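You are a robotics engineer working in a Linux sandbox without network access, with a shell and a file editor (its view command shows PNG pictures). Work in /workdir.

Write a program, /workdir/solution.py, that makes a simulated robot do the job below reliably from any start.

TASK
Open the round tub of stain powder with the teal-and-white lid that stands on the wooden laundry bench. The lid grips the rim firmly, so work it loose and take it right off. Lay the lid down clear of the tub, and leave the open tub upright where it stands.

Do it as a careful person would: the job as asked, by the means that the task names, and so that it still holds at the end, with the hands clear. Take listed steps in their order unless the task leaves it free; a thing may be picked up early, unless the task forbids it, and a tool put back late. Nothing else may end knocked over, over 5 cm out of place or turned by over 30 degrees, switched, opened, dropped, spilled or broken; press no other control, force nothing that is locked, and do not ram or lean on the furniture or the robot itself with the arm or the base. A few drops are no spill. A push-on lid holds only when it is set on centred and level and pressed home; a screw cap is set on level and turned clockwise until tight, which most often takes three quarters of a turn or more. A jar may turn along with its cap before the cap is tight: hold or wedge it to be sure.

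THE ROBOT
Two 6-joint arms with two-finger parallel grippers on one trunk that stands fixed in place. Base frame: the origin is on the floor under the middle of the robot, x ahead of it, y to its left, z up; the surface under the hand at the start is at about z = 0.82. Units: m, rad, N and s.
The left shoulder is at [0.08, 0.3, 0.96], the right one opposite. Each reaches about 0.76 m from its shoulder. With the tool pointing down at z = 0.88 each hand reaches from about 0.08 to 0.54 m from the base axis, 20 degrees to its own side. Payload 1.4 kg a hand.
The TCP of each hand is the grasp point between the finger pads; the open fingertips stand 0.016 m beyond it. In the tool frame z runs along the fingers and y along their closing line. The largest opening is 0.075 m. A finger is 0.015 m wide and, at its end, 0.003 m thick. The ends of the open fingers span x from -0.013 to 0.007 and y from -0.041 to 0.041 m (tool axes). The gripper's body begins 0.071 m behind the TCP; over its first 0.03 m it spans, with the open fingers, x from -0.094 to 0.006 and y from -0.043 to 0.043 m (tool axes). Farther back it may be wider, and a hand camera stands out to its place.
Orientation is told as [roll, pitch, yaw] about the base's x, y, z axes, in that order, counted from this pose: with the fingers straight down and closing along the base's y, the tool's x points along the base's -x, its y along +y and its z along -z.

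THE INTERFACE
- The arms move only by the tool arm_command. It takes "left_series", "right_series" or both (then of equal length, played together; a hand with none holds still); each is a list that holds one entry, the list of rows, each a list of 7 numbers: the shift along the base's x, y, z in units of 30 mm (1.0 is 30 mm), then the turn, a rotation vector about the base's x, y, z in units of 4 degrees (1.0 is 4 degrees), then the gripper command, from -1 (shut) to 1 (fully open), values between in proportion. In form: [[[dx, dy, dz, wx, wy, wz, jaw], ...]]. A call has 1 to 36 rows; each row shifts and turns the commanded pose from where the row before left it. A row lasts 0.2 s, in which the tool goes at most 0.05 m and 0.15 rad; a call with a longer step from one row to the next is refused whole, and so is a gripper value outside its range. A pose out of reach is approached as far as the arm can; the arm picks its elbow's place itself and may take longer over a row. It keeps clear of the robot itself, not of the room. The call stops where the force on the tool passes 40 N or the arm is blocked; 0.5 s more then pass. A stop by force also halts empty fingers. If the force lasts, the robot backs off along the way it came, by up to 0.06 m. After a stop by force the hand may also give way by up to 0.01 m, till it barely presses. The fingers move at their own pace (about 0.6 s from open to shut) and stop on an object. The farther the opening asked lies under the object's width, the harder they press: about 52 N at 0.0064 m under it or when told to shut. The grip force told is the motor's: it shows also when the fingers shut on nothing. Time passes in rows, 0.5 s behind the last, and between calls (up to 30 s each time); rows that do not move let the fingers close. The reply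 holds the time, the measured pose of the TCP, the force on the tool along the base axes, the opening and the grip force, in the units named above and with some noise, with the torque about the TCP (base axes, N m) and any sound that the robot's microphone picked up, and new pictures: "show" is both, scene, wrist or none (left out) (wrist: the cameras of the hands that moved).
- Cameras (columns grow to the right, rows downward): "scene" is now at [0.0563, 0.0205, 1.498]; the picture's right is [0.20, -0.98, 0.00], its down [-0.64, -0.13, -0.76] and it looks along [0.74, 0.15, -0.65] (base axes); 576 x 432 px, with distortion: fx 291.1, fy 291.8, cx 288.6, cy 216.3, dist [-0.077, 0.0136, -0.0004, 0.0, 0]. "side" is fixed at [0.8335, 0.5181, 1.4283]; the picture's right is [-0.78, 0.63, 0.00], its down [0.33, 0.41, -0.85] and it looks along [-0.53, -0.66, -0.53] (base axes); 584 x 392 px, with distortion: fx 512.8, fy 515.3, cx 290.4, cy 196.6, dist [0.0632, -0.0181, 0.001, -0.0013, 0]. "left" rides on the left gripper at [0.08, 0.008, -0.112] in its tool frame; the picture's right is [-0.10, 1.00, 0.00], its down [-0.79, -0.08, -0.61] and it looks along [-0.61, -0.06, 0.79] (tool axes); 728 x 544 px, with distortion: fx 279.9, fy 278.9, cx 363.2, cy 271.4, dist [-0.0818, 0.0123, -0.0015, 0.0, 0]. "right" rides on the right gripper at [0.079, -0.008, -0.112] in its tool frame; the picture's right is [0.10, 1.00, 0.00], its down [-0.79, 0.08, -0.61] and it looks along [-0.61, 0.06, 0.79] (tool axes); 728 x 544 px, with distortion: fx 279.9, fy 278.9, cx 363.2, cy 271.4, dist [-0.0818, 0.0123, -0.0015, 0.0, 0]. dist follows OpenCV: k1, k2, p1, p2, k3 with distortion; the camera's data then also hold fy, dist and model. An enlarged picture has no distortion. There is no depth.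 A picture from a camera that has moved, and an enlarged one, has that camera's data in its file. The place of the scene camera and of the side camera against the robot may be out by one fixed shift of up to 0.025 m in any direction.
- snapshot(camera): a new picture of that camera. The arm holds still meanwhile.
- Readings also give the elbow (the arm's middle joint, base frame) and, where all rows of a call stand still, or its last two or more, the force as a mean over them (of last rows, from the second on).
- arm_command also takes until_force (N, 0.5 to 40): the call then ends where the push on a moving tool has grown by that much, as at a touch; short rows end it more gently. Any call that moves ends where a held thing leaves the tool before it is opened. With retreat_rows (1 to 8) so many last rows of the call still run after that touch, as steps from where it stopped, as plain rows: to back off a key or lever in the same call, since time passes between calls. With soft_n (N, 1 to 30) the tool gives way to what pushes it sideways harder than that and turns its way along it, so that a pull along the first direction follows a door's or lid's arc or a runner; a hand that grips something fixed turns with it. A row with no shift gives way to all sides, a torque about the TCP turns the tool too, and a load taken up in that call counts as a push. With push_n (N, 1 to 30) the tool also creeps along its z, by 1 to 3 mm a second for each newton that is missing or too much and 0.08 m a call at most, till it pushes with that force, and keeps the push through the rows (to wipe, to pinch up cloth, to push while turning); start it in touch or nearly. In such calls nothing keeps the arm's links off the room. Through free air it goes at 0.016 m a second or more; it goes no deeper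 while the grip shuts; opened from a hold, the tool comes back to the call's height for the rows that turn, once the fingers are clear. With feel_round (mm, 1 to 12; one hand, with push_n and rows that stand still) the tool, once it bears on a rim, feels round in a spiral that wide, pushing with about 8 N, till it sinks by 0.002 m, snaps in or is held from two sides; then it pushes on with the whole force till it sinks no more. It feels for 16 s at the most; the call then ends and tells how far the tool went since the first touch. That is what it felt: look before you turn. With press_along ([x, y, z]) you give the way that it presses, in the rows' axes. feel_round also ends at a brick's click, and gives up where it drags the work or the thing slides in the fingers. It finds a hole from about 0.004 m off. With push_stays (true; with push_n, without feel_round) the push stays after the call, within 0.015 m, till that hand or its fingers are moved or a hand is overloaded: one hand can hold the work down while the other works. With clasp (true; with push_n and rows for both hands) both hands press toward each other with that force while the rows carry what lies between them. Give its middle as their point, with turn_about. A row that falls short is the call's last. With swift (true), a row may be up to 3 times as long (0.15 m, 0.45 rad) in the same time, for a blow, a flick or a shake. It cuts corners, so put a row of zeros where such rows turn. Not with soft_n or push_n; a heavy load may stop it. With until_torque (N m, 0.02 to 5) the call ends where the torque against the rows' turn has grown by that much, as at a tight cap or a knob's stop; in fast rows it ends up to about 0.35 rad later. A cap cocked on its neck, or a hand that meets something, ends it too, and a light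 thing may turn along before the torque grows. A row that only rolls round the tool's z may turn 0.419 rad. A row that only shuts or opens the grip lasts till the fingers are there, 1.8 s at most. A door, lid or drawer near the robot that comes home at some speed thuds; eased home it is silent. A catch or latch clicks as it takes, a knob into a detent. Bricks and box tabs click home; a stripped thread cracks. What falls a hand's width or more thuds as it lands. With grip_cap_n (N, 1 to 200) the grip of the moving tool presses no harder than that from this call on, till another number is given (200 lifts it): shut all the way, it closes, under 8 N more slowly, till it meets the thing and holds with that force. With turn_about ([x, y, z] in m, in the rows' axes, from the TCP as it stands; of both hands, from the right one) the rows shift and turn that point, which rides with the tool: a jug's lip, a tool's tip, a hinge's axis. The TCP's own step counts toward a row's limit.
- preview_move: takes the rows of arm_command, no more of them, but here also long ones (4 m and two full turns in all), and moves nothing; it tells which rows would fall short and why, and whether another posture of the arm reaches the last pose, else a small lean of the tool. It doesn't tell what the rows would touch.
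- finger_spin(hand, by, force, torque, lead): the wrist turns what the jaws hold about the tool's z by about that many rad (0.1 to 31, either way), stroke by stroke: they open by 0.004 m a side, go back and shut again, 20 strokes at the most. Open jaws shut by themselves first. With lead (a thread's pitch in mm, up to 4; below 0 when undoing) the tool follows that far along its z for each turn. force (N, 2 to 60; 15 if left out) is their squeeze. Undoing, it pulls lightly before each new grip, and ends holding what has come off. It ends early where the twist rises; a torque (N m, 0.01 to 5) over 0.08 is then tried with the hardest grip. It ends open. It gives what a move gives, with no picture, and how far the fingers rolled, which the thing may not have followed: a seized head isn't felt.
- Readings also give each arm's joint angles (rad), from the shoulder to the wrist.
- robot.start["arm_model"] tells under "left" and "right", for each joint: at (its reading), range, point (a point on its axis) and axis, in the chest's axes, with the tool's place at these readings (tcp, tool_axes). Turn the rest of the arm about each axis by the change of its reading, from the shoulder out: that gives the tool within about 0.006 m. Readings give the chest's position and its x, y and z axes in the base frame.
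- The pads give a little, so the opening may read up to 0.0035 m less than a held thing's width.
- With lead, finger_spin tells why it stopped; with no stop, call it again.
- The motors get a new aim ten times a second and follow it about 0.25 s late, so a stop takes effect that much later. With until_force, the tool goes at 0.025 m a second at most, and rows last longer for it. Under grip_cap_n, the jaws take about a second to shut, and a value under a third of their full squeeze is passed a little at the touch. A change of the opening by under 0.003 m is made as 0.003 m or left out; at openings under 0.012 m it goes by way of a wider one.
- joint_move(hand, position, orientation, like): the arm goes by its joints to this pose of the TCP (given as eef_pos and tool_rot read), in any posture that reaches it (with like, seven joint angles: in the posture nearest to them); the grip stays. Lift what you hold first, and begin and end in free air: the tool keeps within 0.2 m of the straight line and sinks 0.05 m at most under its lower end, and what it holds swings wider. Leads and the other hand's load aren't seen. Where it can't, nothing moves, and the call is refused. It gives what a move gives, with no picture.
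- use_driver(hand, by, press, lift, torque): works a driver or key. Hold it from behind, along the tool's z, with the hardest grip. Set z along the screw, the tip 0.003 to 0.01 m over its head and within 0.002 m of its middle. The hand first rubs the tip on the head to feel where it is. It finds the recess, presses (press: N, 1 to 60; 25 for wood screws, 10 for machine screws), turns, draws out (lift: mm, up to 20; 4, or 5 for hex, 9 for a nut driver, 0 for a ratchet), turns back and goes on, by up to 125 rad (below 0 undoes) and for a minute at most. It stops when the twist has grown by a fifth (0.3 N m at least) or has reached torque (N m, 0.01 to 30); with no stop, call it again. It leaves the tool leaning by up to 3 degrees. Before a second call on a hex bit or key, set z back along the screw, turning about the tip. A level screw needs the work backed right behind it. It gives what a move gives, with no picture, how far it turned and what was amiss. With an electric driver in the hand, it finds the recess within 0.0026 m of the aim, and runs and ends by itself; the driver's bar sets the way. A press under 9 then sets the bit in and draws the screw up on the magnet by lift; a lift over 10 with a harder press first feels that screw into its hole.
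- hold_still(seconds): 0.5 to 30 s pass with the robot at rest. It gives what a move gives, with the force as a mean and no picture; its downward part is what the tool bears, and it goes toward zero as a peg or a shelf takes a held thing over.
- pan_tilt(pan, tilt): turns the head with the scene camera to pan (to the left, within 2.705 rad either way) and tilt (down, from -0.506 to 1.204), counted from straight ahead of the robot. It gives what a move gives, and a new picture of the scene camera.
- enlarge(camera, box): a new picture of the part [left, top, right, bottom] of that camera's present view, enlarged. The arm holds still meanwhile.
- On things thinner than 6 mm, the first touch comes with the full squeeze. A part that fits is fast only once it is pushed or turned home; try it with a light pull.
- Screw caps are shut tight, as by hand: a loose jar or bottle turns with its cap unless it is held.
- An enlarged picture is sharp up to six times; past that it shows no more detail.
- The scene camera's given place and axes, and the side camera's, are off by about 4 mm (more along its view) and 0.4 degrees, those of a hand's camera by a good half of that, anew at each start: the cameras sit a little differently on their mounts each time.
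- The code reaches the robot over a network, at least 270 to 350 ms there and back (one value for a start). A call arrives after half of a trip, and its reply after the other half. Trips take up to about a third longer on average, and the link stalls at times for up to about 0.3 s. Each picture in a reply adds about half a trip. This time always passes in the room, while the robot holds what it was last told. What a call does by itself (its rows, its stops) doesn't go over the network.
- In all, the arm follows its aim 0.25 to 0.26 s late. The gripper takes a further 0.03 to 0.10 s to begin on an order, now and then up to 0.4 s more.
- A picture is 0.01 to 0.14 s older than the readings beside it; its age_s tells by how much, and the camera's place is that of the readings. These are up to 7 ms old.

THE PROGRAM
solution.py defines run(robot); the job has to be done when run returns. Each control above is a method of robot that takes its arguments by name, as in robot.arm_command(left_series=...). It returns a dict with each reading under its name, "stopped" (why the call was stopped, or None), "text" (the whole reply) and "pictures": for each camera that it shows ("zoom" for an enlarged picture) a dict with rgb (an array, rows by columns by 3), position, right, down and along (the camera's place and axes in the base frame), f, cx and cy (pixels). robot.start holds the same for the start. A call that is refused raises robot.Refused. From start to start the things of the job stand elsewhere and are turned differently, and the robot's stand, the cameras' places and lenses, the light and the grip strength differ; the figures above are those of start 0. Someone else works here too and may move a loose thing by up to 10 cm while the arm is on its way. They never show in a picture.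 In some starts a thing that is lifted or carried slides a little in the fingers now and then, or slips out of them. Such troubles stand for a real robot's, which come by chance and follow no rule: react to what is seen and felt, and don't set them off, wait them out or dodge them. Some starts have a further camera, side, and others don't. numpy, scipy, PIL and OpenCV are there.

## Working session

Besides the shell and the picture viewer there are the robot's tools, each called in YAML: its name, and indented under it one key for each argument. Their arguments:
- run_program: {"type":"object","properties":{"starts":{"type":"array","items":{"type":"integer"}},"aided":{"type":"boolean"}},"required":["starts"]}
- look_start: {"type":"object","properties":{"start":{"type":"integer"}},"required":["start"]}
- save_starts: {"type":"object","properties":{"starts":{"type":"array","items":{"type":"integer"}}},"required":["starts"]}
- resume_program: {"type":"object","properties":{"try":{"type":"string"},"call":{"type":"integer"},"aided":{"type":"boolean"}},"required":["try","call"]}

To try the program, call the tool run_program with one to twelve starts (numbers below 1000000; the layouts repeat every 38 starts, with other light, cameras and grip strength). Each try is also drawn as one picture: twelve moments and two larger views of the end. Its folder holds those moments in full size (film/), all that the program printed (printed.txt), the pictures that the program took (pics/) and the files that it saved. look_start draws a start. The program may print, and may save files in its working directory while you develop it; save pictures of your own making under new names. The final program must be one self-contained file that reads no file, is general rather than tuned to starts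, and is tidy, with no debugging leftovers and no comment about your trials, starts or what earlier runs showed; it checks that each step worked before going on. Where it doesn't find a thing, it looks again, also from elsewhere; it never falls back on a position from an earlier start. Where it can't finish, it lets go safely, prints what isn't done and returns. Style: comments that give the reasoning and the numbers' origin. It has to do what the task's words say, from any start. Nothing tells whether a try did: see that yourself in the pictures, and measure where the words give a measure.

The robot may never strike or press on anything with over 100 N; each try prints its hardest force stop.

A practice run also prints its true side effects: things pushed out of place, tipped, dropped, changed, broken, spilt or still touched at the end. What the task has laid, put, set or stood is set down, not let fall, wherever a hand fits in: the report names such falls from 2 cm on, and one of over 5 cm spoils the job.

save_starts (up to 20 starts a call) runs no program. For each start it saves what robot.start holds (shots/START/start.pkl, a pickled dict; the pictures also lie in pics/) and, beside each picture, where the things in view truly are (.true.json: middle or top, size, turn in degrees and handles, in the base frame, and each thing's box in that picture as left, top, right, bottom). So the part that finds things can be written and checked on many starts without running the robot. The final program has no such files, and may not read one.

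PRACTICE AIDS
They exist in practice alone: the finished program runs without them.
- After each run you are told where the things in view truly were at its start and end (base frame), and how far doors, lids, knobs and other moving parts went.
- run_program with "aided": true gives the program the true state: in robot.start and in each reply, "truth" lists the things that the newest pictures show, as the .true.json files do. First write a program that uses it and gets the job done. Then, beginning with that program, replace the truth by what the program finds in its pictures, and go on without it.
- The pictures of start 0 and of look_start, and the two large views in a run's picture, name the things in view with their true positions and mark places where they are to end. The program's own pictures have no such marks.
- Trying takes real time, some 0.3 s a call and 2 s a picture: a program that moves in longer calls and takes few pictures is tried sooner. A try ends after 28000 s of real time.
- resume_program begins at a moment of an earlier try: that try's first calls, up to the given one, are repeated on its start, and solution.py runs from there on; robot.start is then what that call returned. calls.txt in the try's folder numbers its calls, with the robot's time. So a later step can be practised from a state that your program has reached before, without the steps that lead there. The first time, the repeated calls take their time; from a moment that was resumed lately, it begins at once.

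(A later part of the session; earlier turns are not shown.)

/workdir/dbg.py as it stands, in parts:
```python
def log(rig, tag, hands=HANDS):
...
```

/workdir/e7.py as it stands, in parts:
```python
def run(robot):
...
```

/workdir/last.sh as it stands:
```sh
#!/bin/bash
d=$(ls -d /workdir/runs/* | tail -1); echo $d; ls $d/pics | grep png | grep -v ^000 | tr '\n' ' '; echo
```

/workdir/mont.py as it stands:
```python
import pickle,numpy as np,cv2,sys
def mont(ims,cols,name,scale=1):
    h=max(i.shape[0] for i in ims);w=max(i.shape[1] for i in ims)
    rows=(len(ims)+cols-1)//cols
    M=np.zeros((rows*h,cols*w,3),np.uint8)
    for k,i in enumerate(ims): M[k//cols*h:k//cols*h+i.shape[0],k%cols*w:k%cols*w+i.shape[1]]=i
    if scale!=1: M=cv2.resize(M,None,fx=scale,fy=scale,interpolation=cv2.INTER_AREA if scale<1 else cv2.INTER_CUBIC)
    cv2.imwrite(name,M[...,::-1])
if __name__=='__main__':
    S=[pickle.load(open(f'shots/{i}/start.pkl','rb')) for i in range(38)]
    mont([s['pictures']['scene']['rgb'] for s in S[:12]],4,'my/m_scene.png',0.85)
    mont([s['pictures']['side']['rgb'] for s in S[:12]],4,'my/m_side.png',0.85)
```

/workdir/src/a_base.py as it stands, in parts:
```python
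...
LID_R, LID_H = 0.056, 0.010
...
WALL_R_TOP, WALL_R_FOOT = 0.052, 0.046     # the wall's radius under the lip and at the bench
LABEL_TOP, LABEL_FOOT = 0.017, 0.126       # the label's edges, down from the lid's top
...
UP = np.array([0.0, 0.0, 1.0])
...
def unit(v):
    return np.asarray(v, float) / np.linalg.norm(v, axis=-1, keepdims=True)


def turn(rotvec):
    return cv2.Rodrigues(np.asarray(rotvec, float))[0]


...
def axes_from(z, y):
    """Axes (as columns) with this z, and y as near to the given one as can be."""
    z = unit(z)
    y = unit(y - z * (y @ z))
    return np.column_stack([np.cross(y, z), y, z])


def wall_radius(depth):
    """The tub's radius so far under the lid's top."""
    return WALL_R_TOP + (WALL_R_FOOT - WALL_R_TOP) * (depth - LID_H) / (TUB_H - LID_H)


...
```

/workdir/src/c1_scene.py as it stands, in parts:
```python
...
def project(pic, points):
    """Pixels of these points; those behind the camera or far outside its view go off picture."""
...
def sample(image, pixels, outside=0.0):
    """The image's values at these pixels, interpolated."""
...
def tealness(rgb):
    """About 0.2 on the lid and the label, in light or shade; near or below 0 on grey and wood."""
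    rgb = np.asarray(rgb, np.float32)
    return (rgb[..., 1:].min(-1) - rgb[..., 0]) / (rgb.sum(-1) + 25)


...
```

run_program:
  starts: [1,2,3,4,5,6]
  aided: true

```text
start 1: the program ran to its end; ended at 16 s after 11 calls; force stops 0; side effects: none; picture: runs/013_start1/film.png
truly, at the start (base frame, m): stain powder tub middle [0.517, 0.034, 0.883], turned 75.0 degrees; lid middle [0.517, 0.034, 0.944], turned 75.0 degrees; plastic hanger middle [0.773, 0.47, 0.823], turned -85.0 degrees; drying rack remote middle [0.803, -0.345, 0.827], turned -81.0 degrees; sponge middle [0.759, -0.534, 0.836]; fan remote middle [0.811, -0.43, 0.827], turned -90.0 degrees
truly, at the end (base frame, m): stain powder tub middle [0.517, 0.034, 0.883], turned 75.0 degrees; lid middle [0.517, 0.034, 0.944], turned 75.0 degrees; drying rack remote middle [0.803, -0.345, 0.827], turned -81.0 degrees; hand towel middle [0.898, 0.102, 0.823], its own corners [[0.676, 0.235, 0.824], [0.708, -0.064, 0.823], [1.11, -0.025, 0.824], [1.077, 0.274, 0.824]], 100% lying open; sock middle [0.922, -0.217, 0.825], its own corners (two of the hem, then the upper outer ends) [[0.769, -0.1, 0.829], [0.862, -0.284, 0.822], [1.109, -0.287, 0.823], [1.103, -0.206, 0.825]], the middle of its top edge [0.873, -0.2, 0.822], 100% lying open
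[0.526 0.038 0.949] right 110 15
high      t7.4 l p[0.4465 0.1565 1.0323] e[ 1.9  2.2 -3. ] eR[0.1 0.5 0.6] F[0.6, 0.8, -1.2] gap0.075 g0.0
high      t7.4 r p[ 0.4818 -0.0985  1.0389] e[ 4.4 -3.1 -4.5] eR[-0.4  0.5 -0.5] F[3.9, -0.8, -1.1] gap0.008 g0.1
       tub [0.517, 0.034, 0.883] y75 t0 lid [0.517, 0.034, 0.944] y75 t0
[0.526 0.038 0.949]
standoff  t10.2 l p[0.445  0.1568 0.9369] e[0.5 2.5 6.6] eR[ 0.  -0.5  0.6] F[-0.8, -0.2, 2.8] gap0.075 g0.0
standoff  t10.2 r p[ 0.4796 -0.0954  0.9449] e[2.2 0.  6.5] eR[-0.2 -1.  -0.2] F[0.0, -0.9, 1.0] gap0.008 g0.0
[0.526 0.038 0.949]
near      t15.0 l p[0.4734 0.0965 0.9287] e[-4.4  1.1  0.6] eR[ 0.3  0.1 -0.5] F[-2.7, 1.7, 1.0] gap0.075 g0.0
near      t15.0 r p[ 0.5439 -0.0541  0.9355] e[ 0.9 -2.1  4.4] eR[ 0.2 -0.5 -0.1] F[-2.5, -1.6, 2.2] gap0.008 g0.0

start 2: the program ran to its end; ended at 16 s after 11 calls; force stops 0; side effects: none; picture: runs/013_start2/film.png
truly, at the start (base frame, m): stain powder tub middle [0.542, -0.013, 0.883], turned 103.0 degrees; lid middle [0.542, -0.013, 0.944], turned 103.0 degrees; rack light button middle [0.746, -0.3, 0.836], slid to -0.0 (shut 0.0, open 0.002); plastic hanger middle [0.743, 0.513, 0.823], turned -84.0 degrees; rack down button middle [0.771, -0.296, 0.836], slid to -0.0 (shut 0.0, open 0.002); fan swing button middle [0.781, -0.378, 0.836], slid to -0.0 (shut 0.0, open 0.002); drying rack remote middle [0.788, -0.301, 0.827], turned -80.0 degrees; rack stop button middle [0.796, -0.292, 0.836], slid to -0.0 (shut 0.0, open 0.002); sponge middle [0.747, -0.491, 0.836]; fan remote middle [0.797, -0.386, 0.827], turned -89.0 degrees; fan speed button middle [0.806, -0.378, 0.836], slid to -0.0 (shut 0.0, open 0.002); rack up button middle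 [0.82, -0.287, 0.836], slid to -0.0 (shut 0.0, open 0.002); fan remote power button middle [0.831, -0.377, 0.836], slid to -0.0 (shut 0.0, open 0.002)
truly, at the end (base frame, m): stain powder tub middle [0.542, -0.013, 0.883], turned 103.0 degrees; lid middle [0.542, -0.013, 0.944], turned 103.0 degrees; rack light button middle [0.746, -0.3, 0.836], slid to -0.0 (shut 0.0, open 0.002); rack down button middle [0.771, -0.296, 0.836], slid to -0.0 (shut 0.0, open 0.002); rack stop button middle [0.796, -0.292, 0.836], slid to -0.0 (shut 0.0, open 0.002); drying rack remote middle [0.788, -0.301, 0.827], turned -80.0 degrees; rack up button middle [0.82, -0.287, 0.836], slid to -0.0 (shut 0.0, open 0.002); fan swing button middle [0.781, -0.378, 0.836], slid to -0.0 (shut 0.0, open 0.002); sock middle [0.905, -0.171, 0.825], its own corners (two of the hem, then the upper outer ends) [[0.75, -0.057, 0.829], [0.846, -0.239, 0.822], [1.093, -0.237, 0.823], [1.085, -0.157, 0.825]], the middle of its top edge [0.855, -0.155, 0.822], 100% lying open; fan speed button middle [0.806, -0.378, 0.836], slid to -0.0 (shut 0.0, open 0.002); fan remote middle [0.797, -0.386, 0.827], turned -89.0 degrees; fan remote power button middle [0.831, -0.377, 0.836], slid to -0.0 (shut 0.0, open 0.002); hand towel middle [0.874, 0.148, 0.823], its own corners [[0.65, 0.277, 0.824], [0.688, -0.022, 0.823], [1.088, 0.024, 0.824], [1.05, 0.323, 0.824]], 100% lying open; sponge middle [0.747, -0.491, 0.836]
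truly, parts that move: rack light button slides from 0 (shut) to 2 (open) mm: -0 at the start, -0 to -0 on the way, -0 at the end; rack down button slides from 0 (shut) to 2 (open) mm: -0 at the start, -0 to -0 on the way, -0 at the end; fan swing button slides from 0 (shut) to 2 (open) mm: -0 at the start, -0 to -0 on the way, -0 at the end; rack stop button slides from 0 (shut) to 2 (open) mm: -0 at the start, -0 to -0 on the way, -0 at the end; fan speed button slides from 0 (shut) to 2 (open) mm: -0 at the start, -0 to -0 on the way, -0 at the end; rack up button slides from 0 (shut) to 2 (open) mm: -0 at the start, -0 to -0 on the way, -0 at the end; fan remote power button slides from 0 (shut) to 2 (open) mm: -0 at the start, -0 to -0 on the way, -0 at the end
[0.548 0.002 0.949] right 105 15
high      t7.1 l p[0.4792 0.1277 1.0309] e[ 2.2  2.7 -4.4] eR[0.3 0.8 0.8] F[3.5, 0.4, 1.1] gap0.0749 g0.1
high      t7.1 r p[ 0.4919 -0.1268  1.0388] e[ 3.9 -0.1 -4.6] eR[-0.1  0.7 -0.3] F[4.8, -0.2, -0.8] gap0.0081 g0.1
       tub [0.542, -0.013, 0.883] y103 t0 lid [0.542, -0.013, 0.944] y103 t0
[0.548 0.002 0.949]
standoff  t9.8 l p[0.4787 0.1258 0.9346] e[1.7 0.8 4.3] eR[-0.  -0.4  0.5] F[-0.1, 0.6, 3.9] gap0.0749 g0.1
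standoff  t9.8 r p[ 0.4904 -0.1275  0.9419] e[ 2.4 -0.8  3.5] eR[-0.2 -0.5 -0.2] F[0.6, 0.2, 1.4] gap0.0081 g0.1
[0.548 0.002 0.949]
near      t14.4 l p[0.5055 0.0532 0.928 ] e[-2.2  2.7  1.1] eR[ 0.1  0.1 -0.1] F[-2.7, 1.5, 1.9] gap0.0749 g0.0
near      t14.4 r p[ 0.5581 -0.1016  0.9343] e[-2.4 -2.1  4.1] eR[-0.1 -0.8  0.3] F[-5.1, -1.0, 1.6] gap0.0081 g0.0

start 3: the program ran to its end; ended at 15 s after 11 calls; force stops 0; side effects: none; picture: runs/013_start3/film.png
truly, at the start (base frame, m): stain powder tub middle [0.556, -0.006, 0.883], turned -131.0 degrees; lid middle [0.556, -0.006, 0.944], turned -131.0 degrees; rack light button middle [0.756, -0.352, 0.836], slid to -0.0 (shut 0.0, open 0.002); rack down button middle [0.781, -0.349, 0.836], slid to -0.0 (shut 0.0, open 0.002); plastic hanger middle [0.793, 0.461, 0.823], turned -87.0 degrees; drying rack remote middle [0.797, -0.355, 0.827], turned -83.0 degrees; rack stop button middle [0.805, -0.346, 0.836], slid to -0.0 (shut 0.0, open 0.002); sponge middle [0.747, -0.542, 0.836]; fan remote middle [0.802, -0.439, 0.827], turned -92.0 degrees
truly, at the end (base frame, m): stain powder tub middle [0.556, -0.006, 0.883], turned -131.0 degrees; lid middle [0.556, -0.006, 0.944], turned -131.0 degrees; hand towel middle [0.906, 0.089, 0.823], its own corners [[0.688, 0.229, 0.824], [0.711, -0.071, 0.823], [1.113, -0.045, 0.824], [1.09, 0.256, 0.824]], 100% lying open; rack light button middle [0.756, -0.352, 0.836], slid to -0.0 (shut 0.0, open 0.002); rack down button middle [0.781, -0.349, 0.836], slid to -0.0 (shut 0.0, open 0.002); rack stop button middle [0.805, -0.346, 0.836], slid to -0.0 (shut 0.0, open 0.002); drying rack remote middle [0.797, -0.355, 0.827], turned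 -83.0 degrees; plastic hanger middle [0.793, 0.461, 0.823], turned -87.0 degrees
truly, parts that move: rack light button slides from 0 (shut) to 2 (open) mm: -0 at the start, -0 to -0 on the way, -0 at the end; rack down button slides from 0 (shut) to 2 (open) mm: -0 at the start, -0 to -0 on the way, -0 at the end; rack stop button slides from 0 (shut) to 2 (open) mm: -0 at the start, -0 to -0 on the way, -0 at the end
[ 0.572 -0.01   0.949] left 105 15
high      t7.3 l p[0.5152 0.1206 1.0389] e[ 3.2  1.9 -4.5] eR[0.2 0.6 0.5] F[4.8, 1.1, -1.2] gap0.0088 g0.1
high      t7.3 r p[ 0.5036 -0.1357  1.0319] e[ 2.6 -2.7 -3.4] eR[-0.2  0.8 -0.9] F[4.8, 0.0, 0.8] gap0.075 g0.1
       tub [0.556, -0.006, 0.883] y-131 t0 lid [0.556, -0.006, 0.944] y-131 t0
[ 0.572 -0.01   0.949]
standoff  t9.9 l p[0.5143 0.1199 0.9437] e[2.3 1.2 5.3] eR[ 0.3 -0.6  0.4] F[0.6, 0.7, 2.6] gap0.0088 g0.0
standoff  t9.9 r p[ 0.5031 -0.1351  0.9356] e[ 2.1 -2.1  5.3] eR[-0.1 -0.3 -0.8] F[-0.1, -0.8, 2.2] gap0.075 g0.1
[ 0.572 -0.01   0.949]
near      t14.4 l p[0.5735 0.0842 0.9346] e[-1.5  2.4  3.8] eR[-0.2 -0.5 -0.3] F[-3.9, 0.0, 1.3] gap0.0088 g0.1
near      t14.4 r p[ 0.5185 -0.0722  0.9278] e[-2.4 -2.6  1.6] eR[-0.4  0.1 -0.3] F[-2.2, -1.2, 0.6] gap0.075 g0.1

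start 4: the program ran to its end; ended at 17 s after 11 calls; force stops 0; side effects: none; picture: runs/013_start4/film.png
truly, at the start (base frame, m): stain powder tub middle [0.584, -0.132, 0.883], turned -111.0 degrees; lid middle [0.584, -0.132, 0.944], turned -111.0 degrees; drying rack remote middle [0.715, -0.424, 0.827], turned -91.0 degrees; fan swing button middle [0.693, -0.498, 0.836], slid to -0.0 (shut 0.0, open 0.002); fan remote middle [0.707, -0.508, 0.827], turned -100.0 degrees; fan speed button middle [0.718, -0.502, 0.836], slid to -0.0 (shut 0.0, open 0.002); sponge middle [0.638, -0.602, 0.836]; plastic hanger middle [0.827, 0.384, 0.823], turned -95.0 degrees; fan remote power button middle [0.742, -0.507, 0.836], slid to -0.0 (shut 0.0, open 0.002)
truly, at the end (base frame, m): stain powder tub middle [0.584, -0.132, 0.883], turned -111.0 degrees; lid middle [0.584, -0.132, 0.944], turned -111.0 degrees; hand towel middle [0.886, 0.0, 0.823], its own corners [[0.69, 0.17, 0.824], [0.671, -0.131, 0.823], [1.072, -0.162, 0.824], [1.092, 0.139, 0.824]], 100% lying open; drying rack remote middle [0.715, -0.424, 0.827], turned -91.0 degrees; sock middle [0.854, -0.318, 0.825], its own corners (two of the hem, then the upper outer ends) [[0.724, -0.176, 0.829], [0.784, -0.374, 0.822], [1.027, -0.42, 0.823], [1.034, -0.339, 0.825]], the middle of its top edge [0.809, -0.293, 0.822], 100% lying open; fan remote middle [0.707, -0.508, 0.827], turned -100.0 degrees; sponge middle [0.638, -0.602, 0.836]
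truly, parts that move: fan swing button slides from 0 (shut) to 2 (open) mm: -0 at the start, -0 to -0 on the way, -0 at the end; fan speed button slides from 0 (shut) to 2 (open) mm: -0 at the start, -0 to -0 on the way, -0 at the end; fan remote power button slides from 0 (shut) to 2 (open) mm: -0 at the start, -0 to -0 on the way, -0 at the end
[ 0.606 -0.13   0.949] left 115 15
high      t7.9 l p[0.5708 0.0089 1.0496] e[1.6 1.7 6.2] eR[ 0.2 -0.7  0.7] F[-1.2, 1.2, 1.4] gap0.0086 g0.2
high      t7.9 r p[ 0.5154 -0.2388  1.0315] e[ 0.7 -0.  -3.8] eR[ 0.2  1.2 -0.3] F[2.7, 0.2, 1.4] gap0.075 g0.0
       tub [0.584, -0.132, 0.883] y-111 t0 lid [0.584, -0.132, 0.944] y-111 t0
[ 0.606 -0.13   0.949]
standoff  t10.7 l p[0.5715 0.0079 0.9461] e[2.3 0.7 7.7] eR[ 0.1 -0.8  0.6] F[-1.1, 0.3, 1.7] gap0.0086 g0.1
standoff  t10.7 r p[ 0.5154 -0.2389  0.9352] e[ 0.7 -0.1  4.9] eR[ 0.   0.  -0.3] F[0.5, 0.1, 1.6] gap0.075 g0.0
[ 0.606 -0.13   0.949]
near      t15.8 l p[ 0.6168 -0.0473  0.934 ] e[0.2 2.6 4.8] eR[-0.2 -0.6 -0.2] F[-8.2, 3.4, 2.1] gap0.0086 g0.0
near      t15.8 r p[ 0.536  -0.1908  0.9273] e[-3.2 -1.4  0.7] eR[-0.1  0.4  0.1] F[-4.2, -0.5, 0.3] gap0.075 g0.1

start 5: the program ran to its end; ended at 16 s after 11 calls; force stops 0; side effects: none; picture: runs/013_start5/film.png
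truly, at the start (base frame, m): stain powder tub middle [0.462, 0.08, 0.883], turned 26.0 degrees; lid middle [0.462, 0.08, 0.944], turned 26.0 degrees; rack light button middle [0.709, -0.276, 0.836], slid to -0.0 (shut 0.0, open 0.002); rack down button middle [0.734, -0.271, 0.836], slid to -0.0 (shut 0.0, open 0.002); plastic hanger middle [0.701, 0.538, 0.823], turned -84.0 degrees; fan swing button middle [0.744, -0.353, 0.836], slid to -0.0 (shut 0.0, open 0.002); sponge middle [0.711, -0.467, 0.836]; drying rack remote middle [0.751, -0.276, 0.827], turned -80.0 degrees; rack stop button middle [0.758, -0.267, 0.836], slid to -0.0 (shut 0.0, open 0.002); fan remote middle [0.76, -0.361, 0.827], turned -89.0 degrees; fan speed button middle [0.769, -0.353, 0.836], slid to -0.0 (shut 0.0, open 0.002); rack up button middle [0.783, -0.263, 0.836], slid to -0.0 (shut 0.0, open 0.002); fan remote power button middle [0.794, -0.352, 0.836], slid to -0.0 (shut 0.0, open 0.002)
truly, at the end (base frame, m): stain powder tub middle [0.462, 0.08, 0.883], turned 26.0 degrees; lid middle [0.462, 0.08, 0.944], turned 26.0 degrees; rack light button middle [0.709, -0.276, 0.836], slid to -0.0 (shut 0.0, open 0.002); rack down button middle [0.734, -0.271, 0.836], slid to -0.0 (shut 0.0, open 0.002); rack stop button middle [0.758, -0.267, 0.836], slid to -0.0 (shut 0.0, open 0.002); drying rack remote middle [0.751, -0.276, 0.827], turned -80.0 degrees; rack up button middle [0.783, -0.263, 0.836], slid to -0.0 (shut 0.0, open 0.002); hand towel middle [0.834, 0.173, 0.823], its own corners [[0.609, 0.301, 0.824], [0.649, 0.002, 0.823], [1.049, 0.05, 0.824], [1.009, 0.349, 0.824]], 100% lying open; sock middle [0.867, -0.146, 0.825], its own corners (two of the hem,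 then the upper outer ends) [[0.711, -0.032, 0.829], [0.808, -0.214, 0.822], [1.055, -0.211, 0.823], [1.047, -0.131, 0.825]], the middle of its top edge [0.817, -0.13, 0.822], 100% lying open; fan swing button middle [0.744, -0.353, 0.836], slid to -0.0 (shut 0.0, open 0.002)
truly, parts that move: rack light button slides from 0 (shut) to 2 (open) mm: -0 at the start, -0 to -0 on the way, -0 at the end; rack down button slides from 0 (shut) to 2 (open) mm: -0 at the start, -0 to -0 on the way, -0 at the end; fan swing button slides from 0 (shut) to 2 (open) mm: -0 at the start, -0 to -0 on the way, -0 at the end; rack stop button slides from 0 (shut) to 2 (open) mm: -0 at the start, -0 to -0 on the way, -0 at the end; fan speed button slides from 0 (shut) to 2 (open) mm: -0 at the start, -0 to -0 on the way, -0 at the end; rack up button slides from 0 (shut) to 2 (open) mm: -0 at the start, -0 to -0 on the way, -0 at the end; fan remote power button slides from 0 (shut) to 2 (open) mm: -0 at the start, -0 to -0 on the way, -0 at the end
[0.462 0.092 0.949] right 115 15
high      t7.2 l p[0.3721 0.2    1.0346] e[ 1.4 -0.8 -0.7] eR[-0.2  0.7  0.2] F[1.8, 0.1, 0.5] gap0.0749 g0.1
high      t7.2 r p[ 0.4288 -0.0463  1.0395] e[ 3.6 -1.1 -3.9] eR[-0.4  0.5 -0.4] F[4.3, 0.5, -0.3] gap0.008 g0.1
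       tub [0.462, 0.08, 0.883] y26 t0 lid [0.462, 0.08, 0.944] y26 t0
[0.462 0.092 0.949]
standoff  t10.0 l p[0.3721 0.2018 0.9332] e[1.4 1.  2.9] eR[-0.2  0.2  0.2] F[-0.2, -1.0, 1.7] gap0.0749 g0.0
standoff  t10.0 r p[ 0.4288 -0.0459  0.9426] e[ 3.6 -0.7  4.2] eR[-0.2 -0.3 -0.3] F[1.1, 0.2, 2.9] gap0.008 g0.1
[0.462 0.092 0.949]
near      t15.2 l p[0.4142 0.1381 0.9278] e[-2.3  2.3 -0.6] eR[ 0.4  0.5 -0.3] F[-2.5, 2.1, 1.8] gap0.0749 g0.1
near      t15.2 r p[ 0.4941 -0.0048  0.9338] e[-1.2 -1.7  3.1] eR[-0.3 -1.   0.3] F[-3.4, -1.7, 1.0] gap0.008 g0.0

start 6: the program ran to its end; ended at 17 s after 11 calls; force stops 0; side effects: none; picture: runs/013_start6/film.png
truly, at the start (base frame, m): stain powder tub middle [0.61, -0.122, 0.883], turned 72.0 degrees; lid middle [0.61, -0.122, 0.944], turned 72.0 degrees; rack light button middle [0.723, -0.436, 0.836], slid to -0.0 (shut 0.0, open 0.002); rack down button middle [0.748, -0.437, 0.836], slid to -0.0 (shut 0.0, open 0.002); drying rack remote middle [0.764, -0.445, 0.827], turned -90.0 degrees; rack stop button middle [0.773, -0.437, 0.836], slid to -0.0 (shut 0.0, open 0.002); fan swing button middle [0.743, -0.519, 0.836], slid to -0.0 (shut 0.0, open 0.002); rack up button middle [0.798, -0.437, 0.836], slid to -0.0 (shut 0.0, open 0.002); plastic hanger middle [0.861, 0.365, 0.823], turned -94.0 degrees; fan remote middle [0.757, -0.529, 0.827], turned -99.0 degrees; fan speed button middle [0.767, -0.523, 0.836], slid to -0.0 (shut 0.0, open 0.002); sponge middle [0.69, -0.625, 0.836]
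truly, at the end (base frame, m): stain powder tub middle [0.61, -0.122, 0.883], turned 72.0 degrees; lid middle [0.61, -0.122, 0.944], turned 72.0 degrees; hand towel middle [0.927, -0.018, 0.823], its own corners [[0.728, 0.149, 0.824], [0.714, -0.152, 0.823], [1.116, -0.177, 0.824], [1.131, 0.124, 0.824]], 100% lying open; rack light button middle [0.723, -0.436, 0.836], slid to -0.0 (shut 0.0, open 0.002); rack down button middle [0.748, -0.437, 0.836], slid to -0.0 (shut 0.0, open 0.002); rack stop button middle [0.773, -0.437, 0.836], slid to -0.0 (shut 0.0, open 0.002); drying rack remote middle [0.764, -0.445, 0.827], turned -90.0 degrees; rack up button middle [0.798, -0.437, 0.836], slid to -0.0 (shut 0.0, open 0.002); fan swing button middle [0.743, -0.519, 0.836], slid to -0.0 (shut 0.0, open 0.002); sock middle [0.901, -0.337, 0.825], its own corners (two of the hem, then the upper outer ends) [[0.768, -0.197, 0.829], [0.831, -0.394, 0.822], [1.075, -0.435, 0.823], [1.081, -0.355, 0.825]], the middle of its top edge [0.855, -0.313, 0.822], 100% lying open; fan speed button middle [0.767, -0.523, 0.836], slid to -0.0 (shut 0.0, open 0.002); fan remote middle [0.757, -0.529, 0.827], turned -99.0 degrees
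truly, parts that move: rack light button slides from 0 (shut) to 2 (open) mm: -0 at the start, -0 to -0 on the way, -0 at the end; rack down button slides from 0 (shut) to 2 (open) mm: -0 at the start, -0 to -0 on the way, -0 at the end; rack stop button slides from 0 (shut) to 2 (open) mm: -0 at the start, -0 to -0 on the way, -0 at the end; fan swing button slides from 0 (shut) to 2 (open) mm: -0 at the start, -0 to -0 on the way, -0 at the end; rack up button slides from 0 (shut) to 2 (open) mm: -0 at the start, -0 to -0 on the way, -0 at the end; fan speed button slides from 0 (shut) to 2 (open) mm: -0 at the start, -0 to -0 on the way, -0 at the end
[ 0.608 -0.124  0.949] left 115 15
high      t7.9 l p[0.573  0.0151 1.0484] e[1.8 1.9 5. ] eR[ 0.1 -0.8  0.7] F[-0.2, 0.6, 1.5] gap0.0084 g0.1
high      t7.9 r p[ 0.517  -0.2319  1.0324] e[ 0.3  0.9 -2.9] eR[-0.2  0.8 -0.2] F[4.0, 1.5, 1.0] gap0.075 g0.1
       tub [0.61, -0.122, 0.883] y72 t0 lid [0.61, -0.122, 0.944] y72 t0
[ 0.608 -0.124  0.949]
standoff  t10.5 l p[0.5727 0.0138 0.945 ] e[1.5 0.6 6.6] eR[ 0.1 -0.9  0.4] F[1.1, 0.1, 2.5] gap0.0084 g0.1
standoff  t10.5 r p[ 0.5188 -0.2315  0.9361] e[2.1 1.3 5.8] eR[-0.1 -0.6 -0.3] F[0.3, -0.1, 2.6] gap0.075 g0.1
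[ 0.608 -0.124  0.949]
near      t15.7 l p[ 0.6439 -0.0379  0.9331] e[2.2 1.4 3. ] eR[-0.2 -0.9  0.1] F[5.1, -1.2, 0.4] gap0.0084 g0.1
near      t15.7 r p[ 0.5616 -0.1813  0.9283] e[-2.6 -2.   0.9] eR[-0.  -0.  -0.1] F[-4.4, -0.9, 0.5] gap0.075 g0.0
```

```bash
cd /workdir && ls runs/013_start1/pics | grep png | tr '\n' ' ' && cat > mv2.py <<'EOF'
import sys,cv2,glob
from mont import mont
cols=int(sys.argv[1]); sc=float(sys.argv[2]); ims=[]
for a in sys.argv[3:]:
    for f in sorted(glob.glob(a)):
        im=cv2.imread(f)[...,::-1].copy(); cv2.putText(im,f.replace('runs/','').replace('/pics','')[:-4],(5,22),0,0.8,(255,255,0),2); ims.append(im)
mont(ims,cols,'my/v.png',sc)
EOF
python mv2.py 4 0.5 'runs/013_start[1-6]/pics/0[01][0-9]_[lr]*.png' && python - <<'EOF'
import glob,subprocess
fs=[f for f in sorted(glob.glob('/workdir/runs/013_start*/pics/*_[lr]*.png')) if '000_' not in f]
subprocess.run(['python','mv2.py','4','0.5']+[f.replace('/workdir/','') for f in fs],cwd='/workdir')
EOF
```

```text
000_left.png 000_right.png 000_scene.png 000_side.png 004_scene.png 006_scene.png 007_left.png 008_right.png 011_left.png 012_right.png 
```

View /workdir/my/v.png

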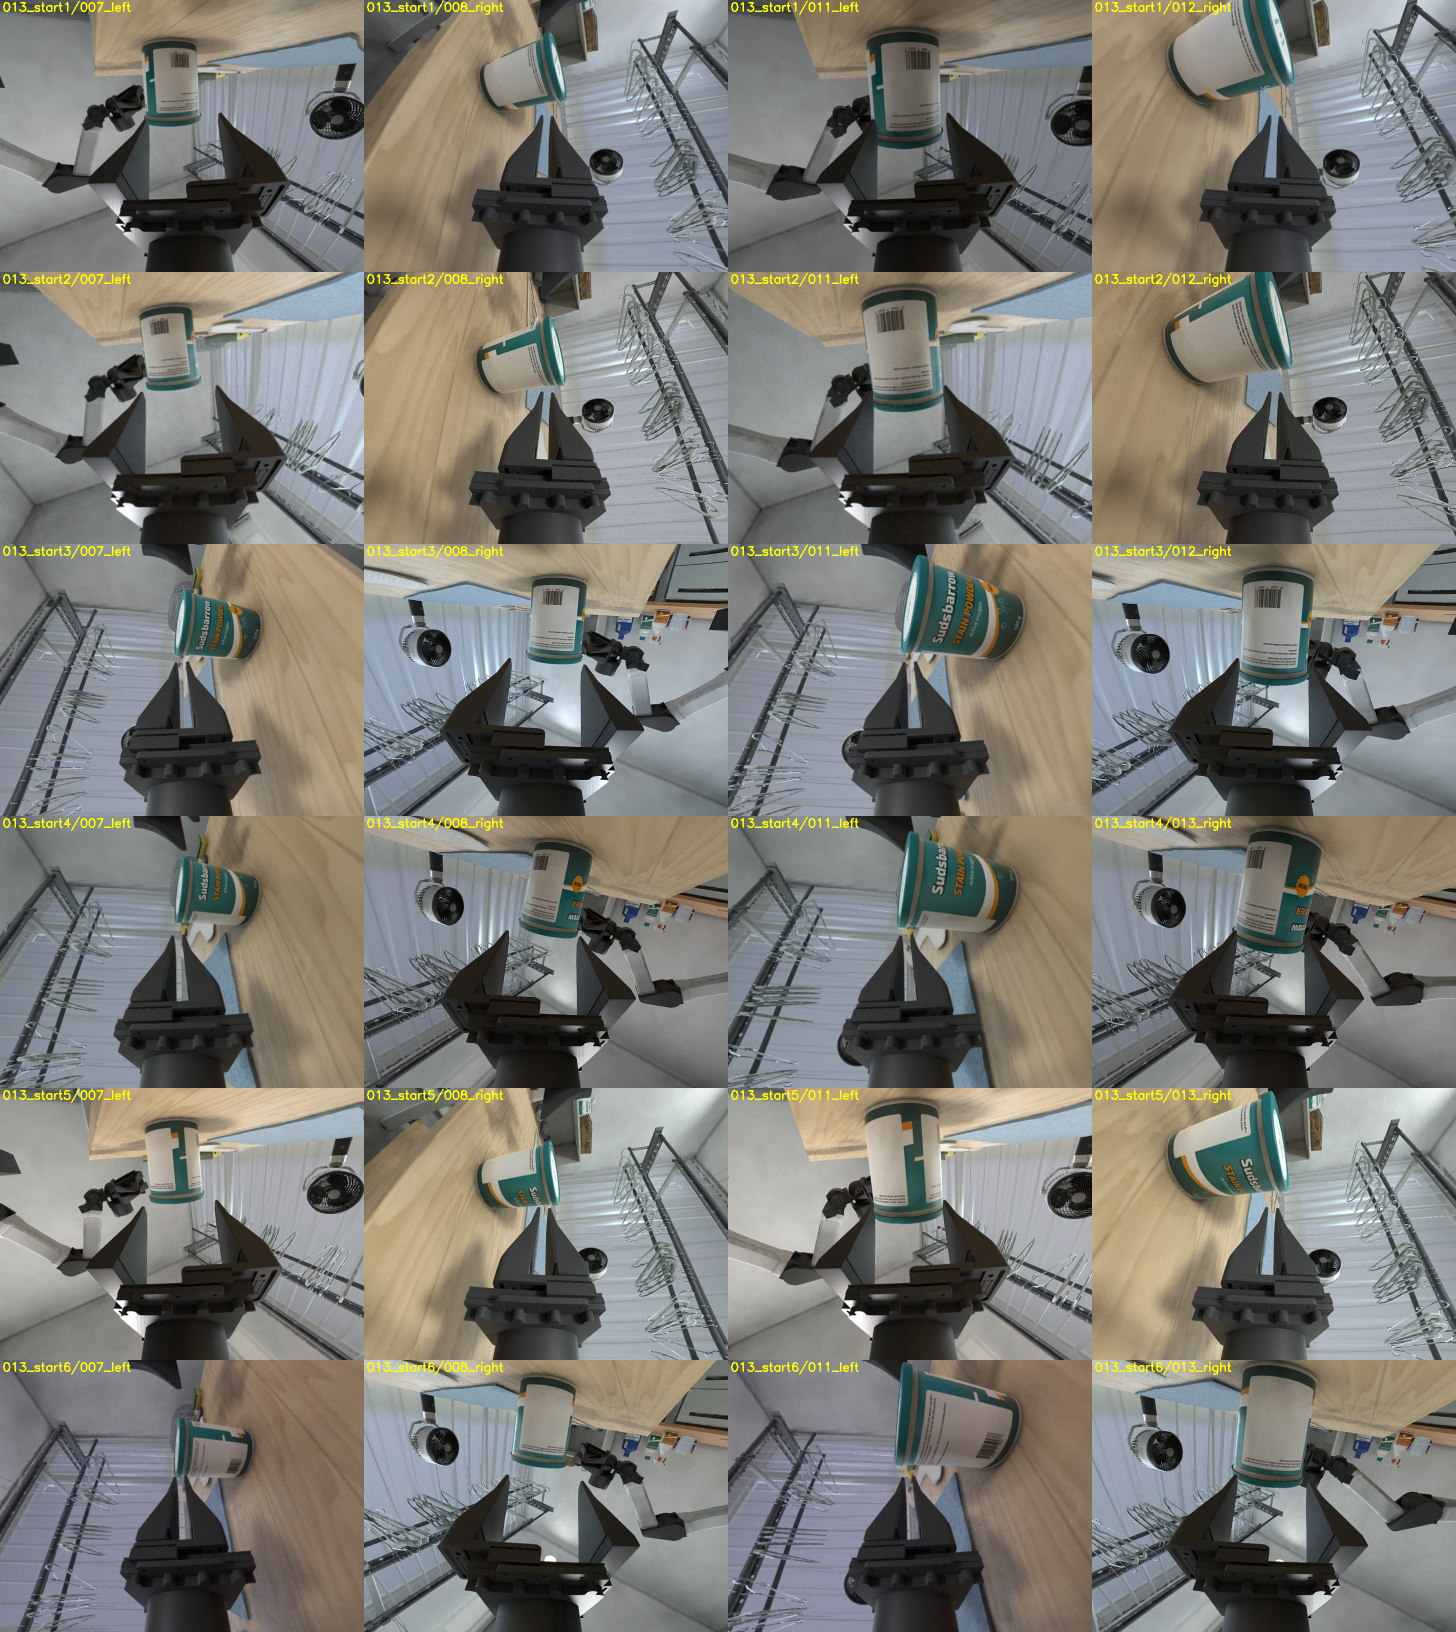

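```bash
cd /workdir && cat runs/013_start1/pics/007_left.json | head -30 | tr -d '\n '; echo; cat > tl.py <<'EOF'
import json,glob,pickle,sys,time
for f in sorted(glob.glob('src/[a-d]*.py')): exec(open(f).read())
from mont import mont
np.set_printoptions(precision=2,suppress=True,linewidth=200)
def load(f):
    j=json.load(open(f[:-4]+'.json')); p={k:(np.array(v) if isinstance(v,list) else v) for k,v in j.items()}
    p['rgb']=cv2.imread(f)[...,::-1].copy(); return p
EOF
python - <<'EOF'
exec(open('tl.py').read())
ims=[]
for f in ['013_start1/pics/011_left','013_start2/pics/011_left','013_start6/pics/011_left','013_start6/pics/013_right','013_start4/pics/013_right','013_start2/pics/012_right']:
    p=load('runs/'+f+'.png'); rgb=p['rgb'][0:300,130:500]
    t=tealness(cv2.GaussianBlur(p['rgb'].astype(np.float32),(0,0),0.8))[0:300,130:500]
    ims+= [rgb, cv2.applyColorMap(np.clip((t+0.1)/0.4*255,0,255).astype(np.uint8),cv2.COLORMAP_JET)[...,::-1]]
mont(ims,4,'my/v.png',1.1)
EOF
```

```text
{"position":[0.3759,0.2654,0.8898],"right":[0.8244,0.5571,0.0997],"down":[-0.293,0.2693,0.9174],"along":[0.4843,-0.7855,0.3852],"f":279.9,"cx":363.2,"cy":271.4,"fy":278.9,"dist":[-0.0818,0.0123,-0.0015,0.0,0],"model":"radial","age_s":0.093}
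```

View /workdir/my/v.png

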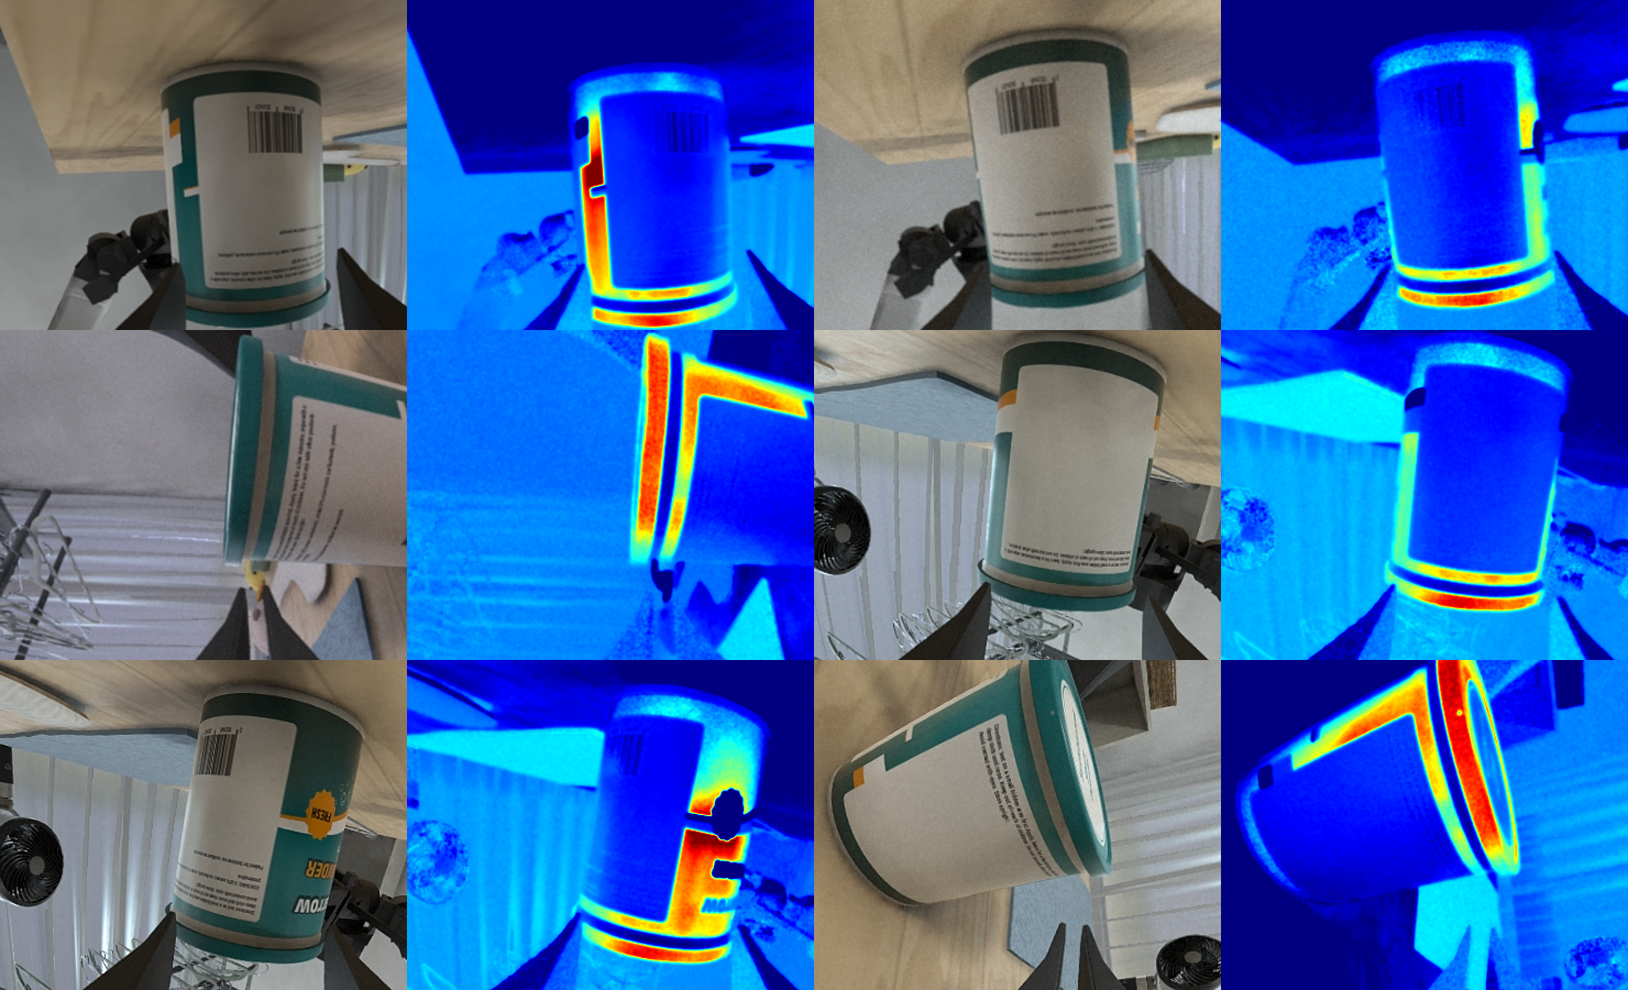

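```bash
cd /workdir && cat > src/c2_fit.py <<'EOF'


def around(pic, top, axis):
    """Axes with z along this axis and x toward the camera, and the camera's place in them."""
    toward = pic["position"] - top
    axes = axes_from(axis, np.cross(axis, toward))
    return axes, toward @ axes


def circle(radius, depth, angles):
    """Points at these angles on a circle about z, so far under the origin."""
    angles, radius, depth = np.broadcast_arrays(angles, radius, depth)
    return np.stack([radius * np.cos(angles), radius * np.sin(angles), -depth], -1)


def search_tub(pic, top, axis, reach):
    """The place within reach of `top` that best shows teal lid, grey band and teal label strip."""
    axes, camera = around(pic, top, axis)
    front = np.linspace(-1, 1, 11) * np.arccos(LID_R / camera[0])
    band = (LID_H + LABEL_TOP) / 2
    parts = [(circle(LID_R, LID_H / 2, front), 1.0),
             (circle(WALL_R_TOP, LABEL_TOP + 0.003, front), 1.0),
             (circle(WALL_R_TOP, band, 0.8 * front), -1.0),
             (circle(LID_R + 0.007, np.array([[0.003], [0.007]]), front[[0, -1]]), -0.5),
             (circle(WALL_R_TOP + 0.007, LABEL_TOP + 0.003, front[[0, -1]]), -0.5)]
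    across, along = np.arange(-reach, reach + 1e-4, 0.005), np.arange(-0.03, 0.031, 0.0025)
    tops = top + np.stack(np.meshgrid(across, across, along), -1).reshape(-1, 3) @ axes.T
    teal = np.clip((tealness(cv2.GaussianBlur(pic["rgb"], (0, 0), 1.0)) - 0.03) / 0.1, 0, 1)
    score = sum(weight * sample(teal, project(pic, tops[:, None] + points.reshape(-1, 3) @ axes.T))
                .mean(1) for points, weight in parts)
    return tops[score.argmax()], score.max()


def ring_edges(camera, radius, depth, light_side):
    """Edge model of a ring's near half: points, tangents and the way to the lighter side."""
    angles = np.linspace(-0.85, 0.85, 25) * np.arccos(radius / camera[0])
    return (circle(radius, depth, angles), circle(1, 0, angles + np.pi / 2),
            np.tile(light_side * UP, (25, 1)))


def tub_edges(camera, with_lid):
    """The label's upper and lower edge, the wall's outline and, if asked, the lid's lower edge."""
    edges = [ring_edges(camera, wall_radius(LABEL_TOP), LABEL_TOP, 1),
             ring_edges(camera, wall_radius(LABEL_FOOT), LABEL_FOOT, -1)]
    if with_lid:
        # From below, the lid's dark underside reaches in to the wall.
        edges.append(ring_edges(camera, LID_R if -camera[2] < LID_H else LIP_R, LID_H, -1))
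    depths = np.linspace(LABEL_TOP + 0.003, LABEL_FOOT - 0.003, 18)
    for angle in np.array([-1, 1]) * np.arccos(wall_radius(-camera[2]) / camera[0]):
        edges.append((circle(wall_radius(depths), depths, angle), np.tile(UP, (18, 1)),
                      np.zeros((18, 3))))
    return [np.concatenate(part) for part in zip(*edges)]


def find_edges(pic, shades, points, tangents, lighter, span):
    """For each model point: its pixel, the edge's normal, the way along that to the strongest
    step within `span` pixels, and whether there is one. Teal has next to no red, so steps of
    known sign are sought in red; outlines, whose background is unknown, in all colours."""
    pixels = project(pic, points)
    normals = unit((project(pic, points + 1e-3 * tangents) - pixels)[:, ::-1] * [1, -1] + 1e-9)
    sign = np.sign(((project(pic, points + 1e-3 * lighter) - pixels) * normals).sum(1))
    ways = np.arange(-span - 1.5, span + 1.6, 0.5)
    lines = pixels[:, None] + ways[:, None] * normals[:, None]
    profile = sample(shades, lines)
    rise = profile[:, 4:] - profile[:, :-4]
    strength = np.where(sign[:, None] != 0, rise[..., 0] * sign[:, None],
                        np.linalg.norm(rise, axis=-1))
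    rows, peak = np.arange(len(points)), strength[:, 1:-1].argmax(1) + 1
    before, at, after = (strength[rows, peak + i] for i in (-1, 0, 1))
    offsets = ways[peak + 2] + 0.25 * (after - before) / np.maximum(2 * at - before - after, 1e-6)
    inside = ((lines > 1) & (lines < np.array(shades.shape[1::-1]) - 2)).all((1, 2))
    return pixels, normals, offsets, inside & (at > 0.06) & (at >= before) & (at >= after)


def fit_edges(pic, top, axis, model, spans, slack=(0.02, 0.06)):
    """Shift and tilt a round thing until its model's edges lie on the picture's. `slack` is how
    far (m, rad) the guess may be out. Also returns the share of edge points that agree."""
    shades = cv2.GaussianBlur(np.log(pic["rgb"].astype(np.float32) + 15), (0, 0), 0.8)
    prior, moved = np.repeat(1 / np.array(slack), [3, 2]), np.zeros(5)
    for span in spans:
        axes, camera = around(pic, top, axis)
        arms, tangents, lighter = (part @ axes.T for part in model(camera))
        pixels, normals, offsets, found = find_edges(pic, shades, top + arms, tangents, lighter, span)
        motions = [*np.eye(3), np.cross(axes[:, 0], arms), np.cross(axes[:, 1], arms)]
        slopes = np.stack([((project(pic, top + arms + 1e-4 * motion) - pixels) * normals).sum(1)
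                           for motion in motions], 1) / 1e-4
        step = np.zeros(5)
        for scale in (span, span / 2, span / 4, span / 4):          # Cauchy weights
            weight = found / np.sqrt(1 + ((offsets - slopes @ step) / scale) ** 2) / 1.5
            step = np.linalg.lstsq(np.vstack([slopes * weight[:, None], np.diag(prior)]),
                                   np.r_[offsets * weight, -prior * moved], rcond=None)[0]
        moved += step
        top, axis = top + step[:3], turn(axes[:, :2] @ step[3:]) @ axis
    DEBUG.update(pixels=pixels, normals=normals, offsets=offsets, found=found)
    return top, axis, np.mean(found & (np.abs(offsets) < 1.2))


DEBUG = {}
LIP_R = 0.054


def find_tub(pic, top, axis, reach, with_lid=True):
    top, score = search_tub(pic, top, axis, reach)
    DEBUG.update(score=score, coarse=top)
    return fit_edges(pic, top, axis, lambda camera: tub_edges(camera, with_lid),
                     (12, 12, 8, 6, 4, 3, 3))
EOF
cat >> tl.py <<'EOF'
def draw(p,sc=2,half=150):
    im=cv2.resize(p['rgb'],None,fx=sc,fy=sc,interpolation=cv2.INTER_CUBIC)
    D=DEBUG
    for px,n,o,f in zip(D['pixels'],D['normals'],D['offsets'],D['found']):
        c=(0,255,0) if f and abs(o)<1.2 else (255,255,0) if f else (255,0,0)
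        cv2.circle(im,tuple(np.round((px+0.5)*sc-0.5).astype(int).tolist()),1,c,-1)
    m=np.clip((D['pixels'].min(0)+D['pixels'].max(0))/2,half,[728-half,544-half]).astype(int)
    return im[(m[1]-half)*sc:(m[1]+half)*sc,(m[0]-half)*sc:(m[0]+half)*sc].copy()
EOF
cat > t_fit.py <<'EOF'
exec(open('tl.py').read())
T={1:[0.517,0.034],2:[0.542,-0.013],3:[0.556,-0.006],4:[0.584,-0.132],5:[0.462,0.08],6:[0.61,-0.122]}
ims=[]
for s in T:
    for f in sorted(glob.glob(f'runs/013_start{s}/pics/*_[lr]*.png'))[2:]:
        p=load(f); t=np.r_[T[s],0.949]; t0=time.time()
        top,ax,q=find_tub(p,t+[0.01,0.01,0.01],UP,0.045)
        print(s,f[-13:],'coarse',(DEBUG['coarse']-t)*1e3,'%.2f'%DEBUG['score'],'fit',(top-t)*1e3,np.degrees(ax[:2]),'%.2f'%q,'%.2fs'%(time.time()-t0))
        ims.append(draw(p))
if __name__=='__main__': mont([ims[i] for i in (0,1,2,3,6,7,14,15,20,21,22,23)],4,'my/v.png',0.75)
EOF
python t_fit.py
```

```text
1 /007_left.png coarse [  3.44 -24.74  22.5 ] 1.54 fit [ 14.05 -33.68  27.51] [-2.61  0.98] 0.51 0.10s
1 008_right.png coarse [10.57 53.01  2.5 ] 1.44 fit [12.73 52.2   2.85] [-3.24  2.21] 0.68 0.10s
1 /011_left.png coarse [  7.98 -29.    27.5 ] 1.52 fit [  3.37 -22.22  29.8 ] [-5.14  4.24] 0.55 0.09s
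1 012_right.png coarse [-12.04  21.8    5.  ] 1.19 fit [-11.66  41.67  -2.57] [-1.95  4.67] 0.40 0.10s
2 /007_left.png coarse [  6.76 -25.91   7.5 ] 1.77 fit [-3.58 -5.82  2.37] [ 0.14 -0.07] 0.84 0.09s
2 008_right.png coarse [12.94 27.79 -2.5 ] 1.62 fit [15.16 17.8  -1.16] [-1.22  4.17] 0.58 0.10s
2 /011_left.png coarse [  3.46 -17.52   7.5 ] 1.60 fit [-3.69 -4.96  2.43] [-0.11 -0.06] 0.83 0.10s
2 012_right.png coarse [ 14.16  43.28 -10.  ] 1.63 fit [-1.22  9.37 -0.58] [-2.07  3.33] 0.68 0.09s
3 /007_left.png coarse [ 30.02 -19.14 -17.5 ] 1.75 fit [ 17.12  -6.57 -14.79] [ 5.18 -2.43] 0.77 0.09s
3 008_right.png coarse [14.18 30.19 10.  ] 1.76 fit [28.08 40.18 14.55] [-1.07 -1.12] 0.63 0.09s
3 /011_left.png coarse [ 21.72  -6.21 -10.  ] 1.68 fit [ 27.56 -14.69 -16.22] [ 4.57 -3.8 ] 0.53 0.09s
3 012_right.png coarse [ 8.05 16.8  12.5 ] 1.63 fit [1.18 9.81 6.34] [-2.02  1.31] 0.72 0.09s
4 /007_left.png coarse [ 27.64 -20.23 -10.  ] 1.65 fit [16.48 -3.63 -6.78] [ 4.84 -1.22] 0.95 0.09s
4 008_right.png coarse [21.6  26.29  7.5 ] 1.41 fit [18.44 22.14  7.03] [ 2.65 -3.13] 0.56 0.10s
4 /011_left.png coarse [ 25.37 -21.44  -5.  ] 1.67 fit [ 34.72 -22.67  -8.27] [ 3.82 -2.37] 0.62 0.10s
4 013_right.png coarse [22.36 25.73 10.  ] 1.46 fit [15.15 20.24  6.89] [ 2.27 -2.09] 0.50 0.09s
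5 /007_left.png coarse [ 13.81 -25.85   2.5 ] 1.68 fit [-0.03 -9.01 -2.4 ] [-0.05 -1.31] 0.96 0.09s
5 008_right.png coarse [21.06 26.66 -7.5 ] 1.61 fit [10.26  6.71 -3.56] [2.06 0.91] 0.87 0.09s
5 /011_left.png coarse [  8.44 -18.24   5.  ] 1.54 fit [ 0.18 -8.81 -1.71] [-0.   -1.51] 0.86 0.10s
5 013_right.png coarse [16.12 23.69 -5.  ] 1.74 fit [ 7.55  7.76 -1.07] [1.61 0.76] 0.71 0.10s
6 /007_left.png coarse [16.97  8.82 -5.  ] 1.39 fit [13.97  0.56 -7.43] [6.34 1.08] 0.89 0.09s
6 008_right.png coarse [ 33.43  23.26 -10.  ] 1.74 fit [ 16.21   3.42 -16.55] [3.98 1.09] 0.78 0.09s
6 /011_left.png coarse [16.55 -3.49  5.  ] 1.47 fit [ 29.79 -25.27  -1.83] [ 5.97 -1.25] 0.60 0.09s
6 013_right.png coarse [23.2  18.71 -5.  ] 1.66 fit [ 13.66   5.74 -13.09] [3.55 0.86] 0.63 0.10s
```

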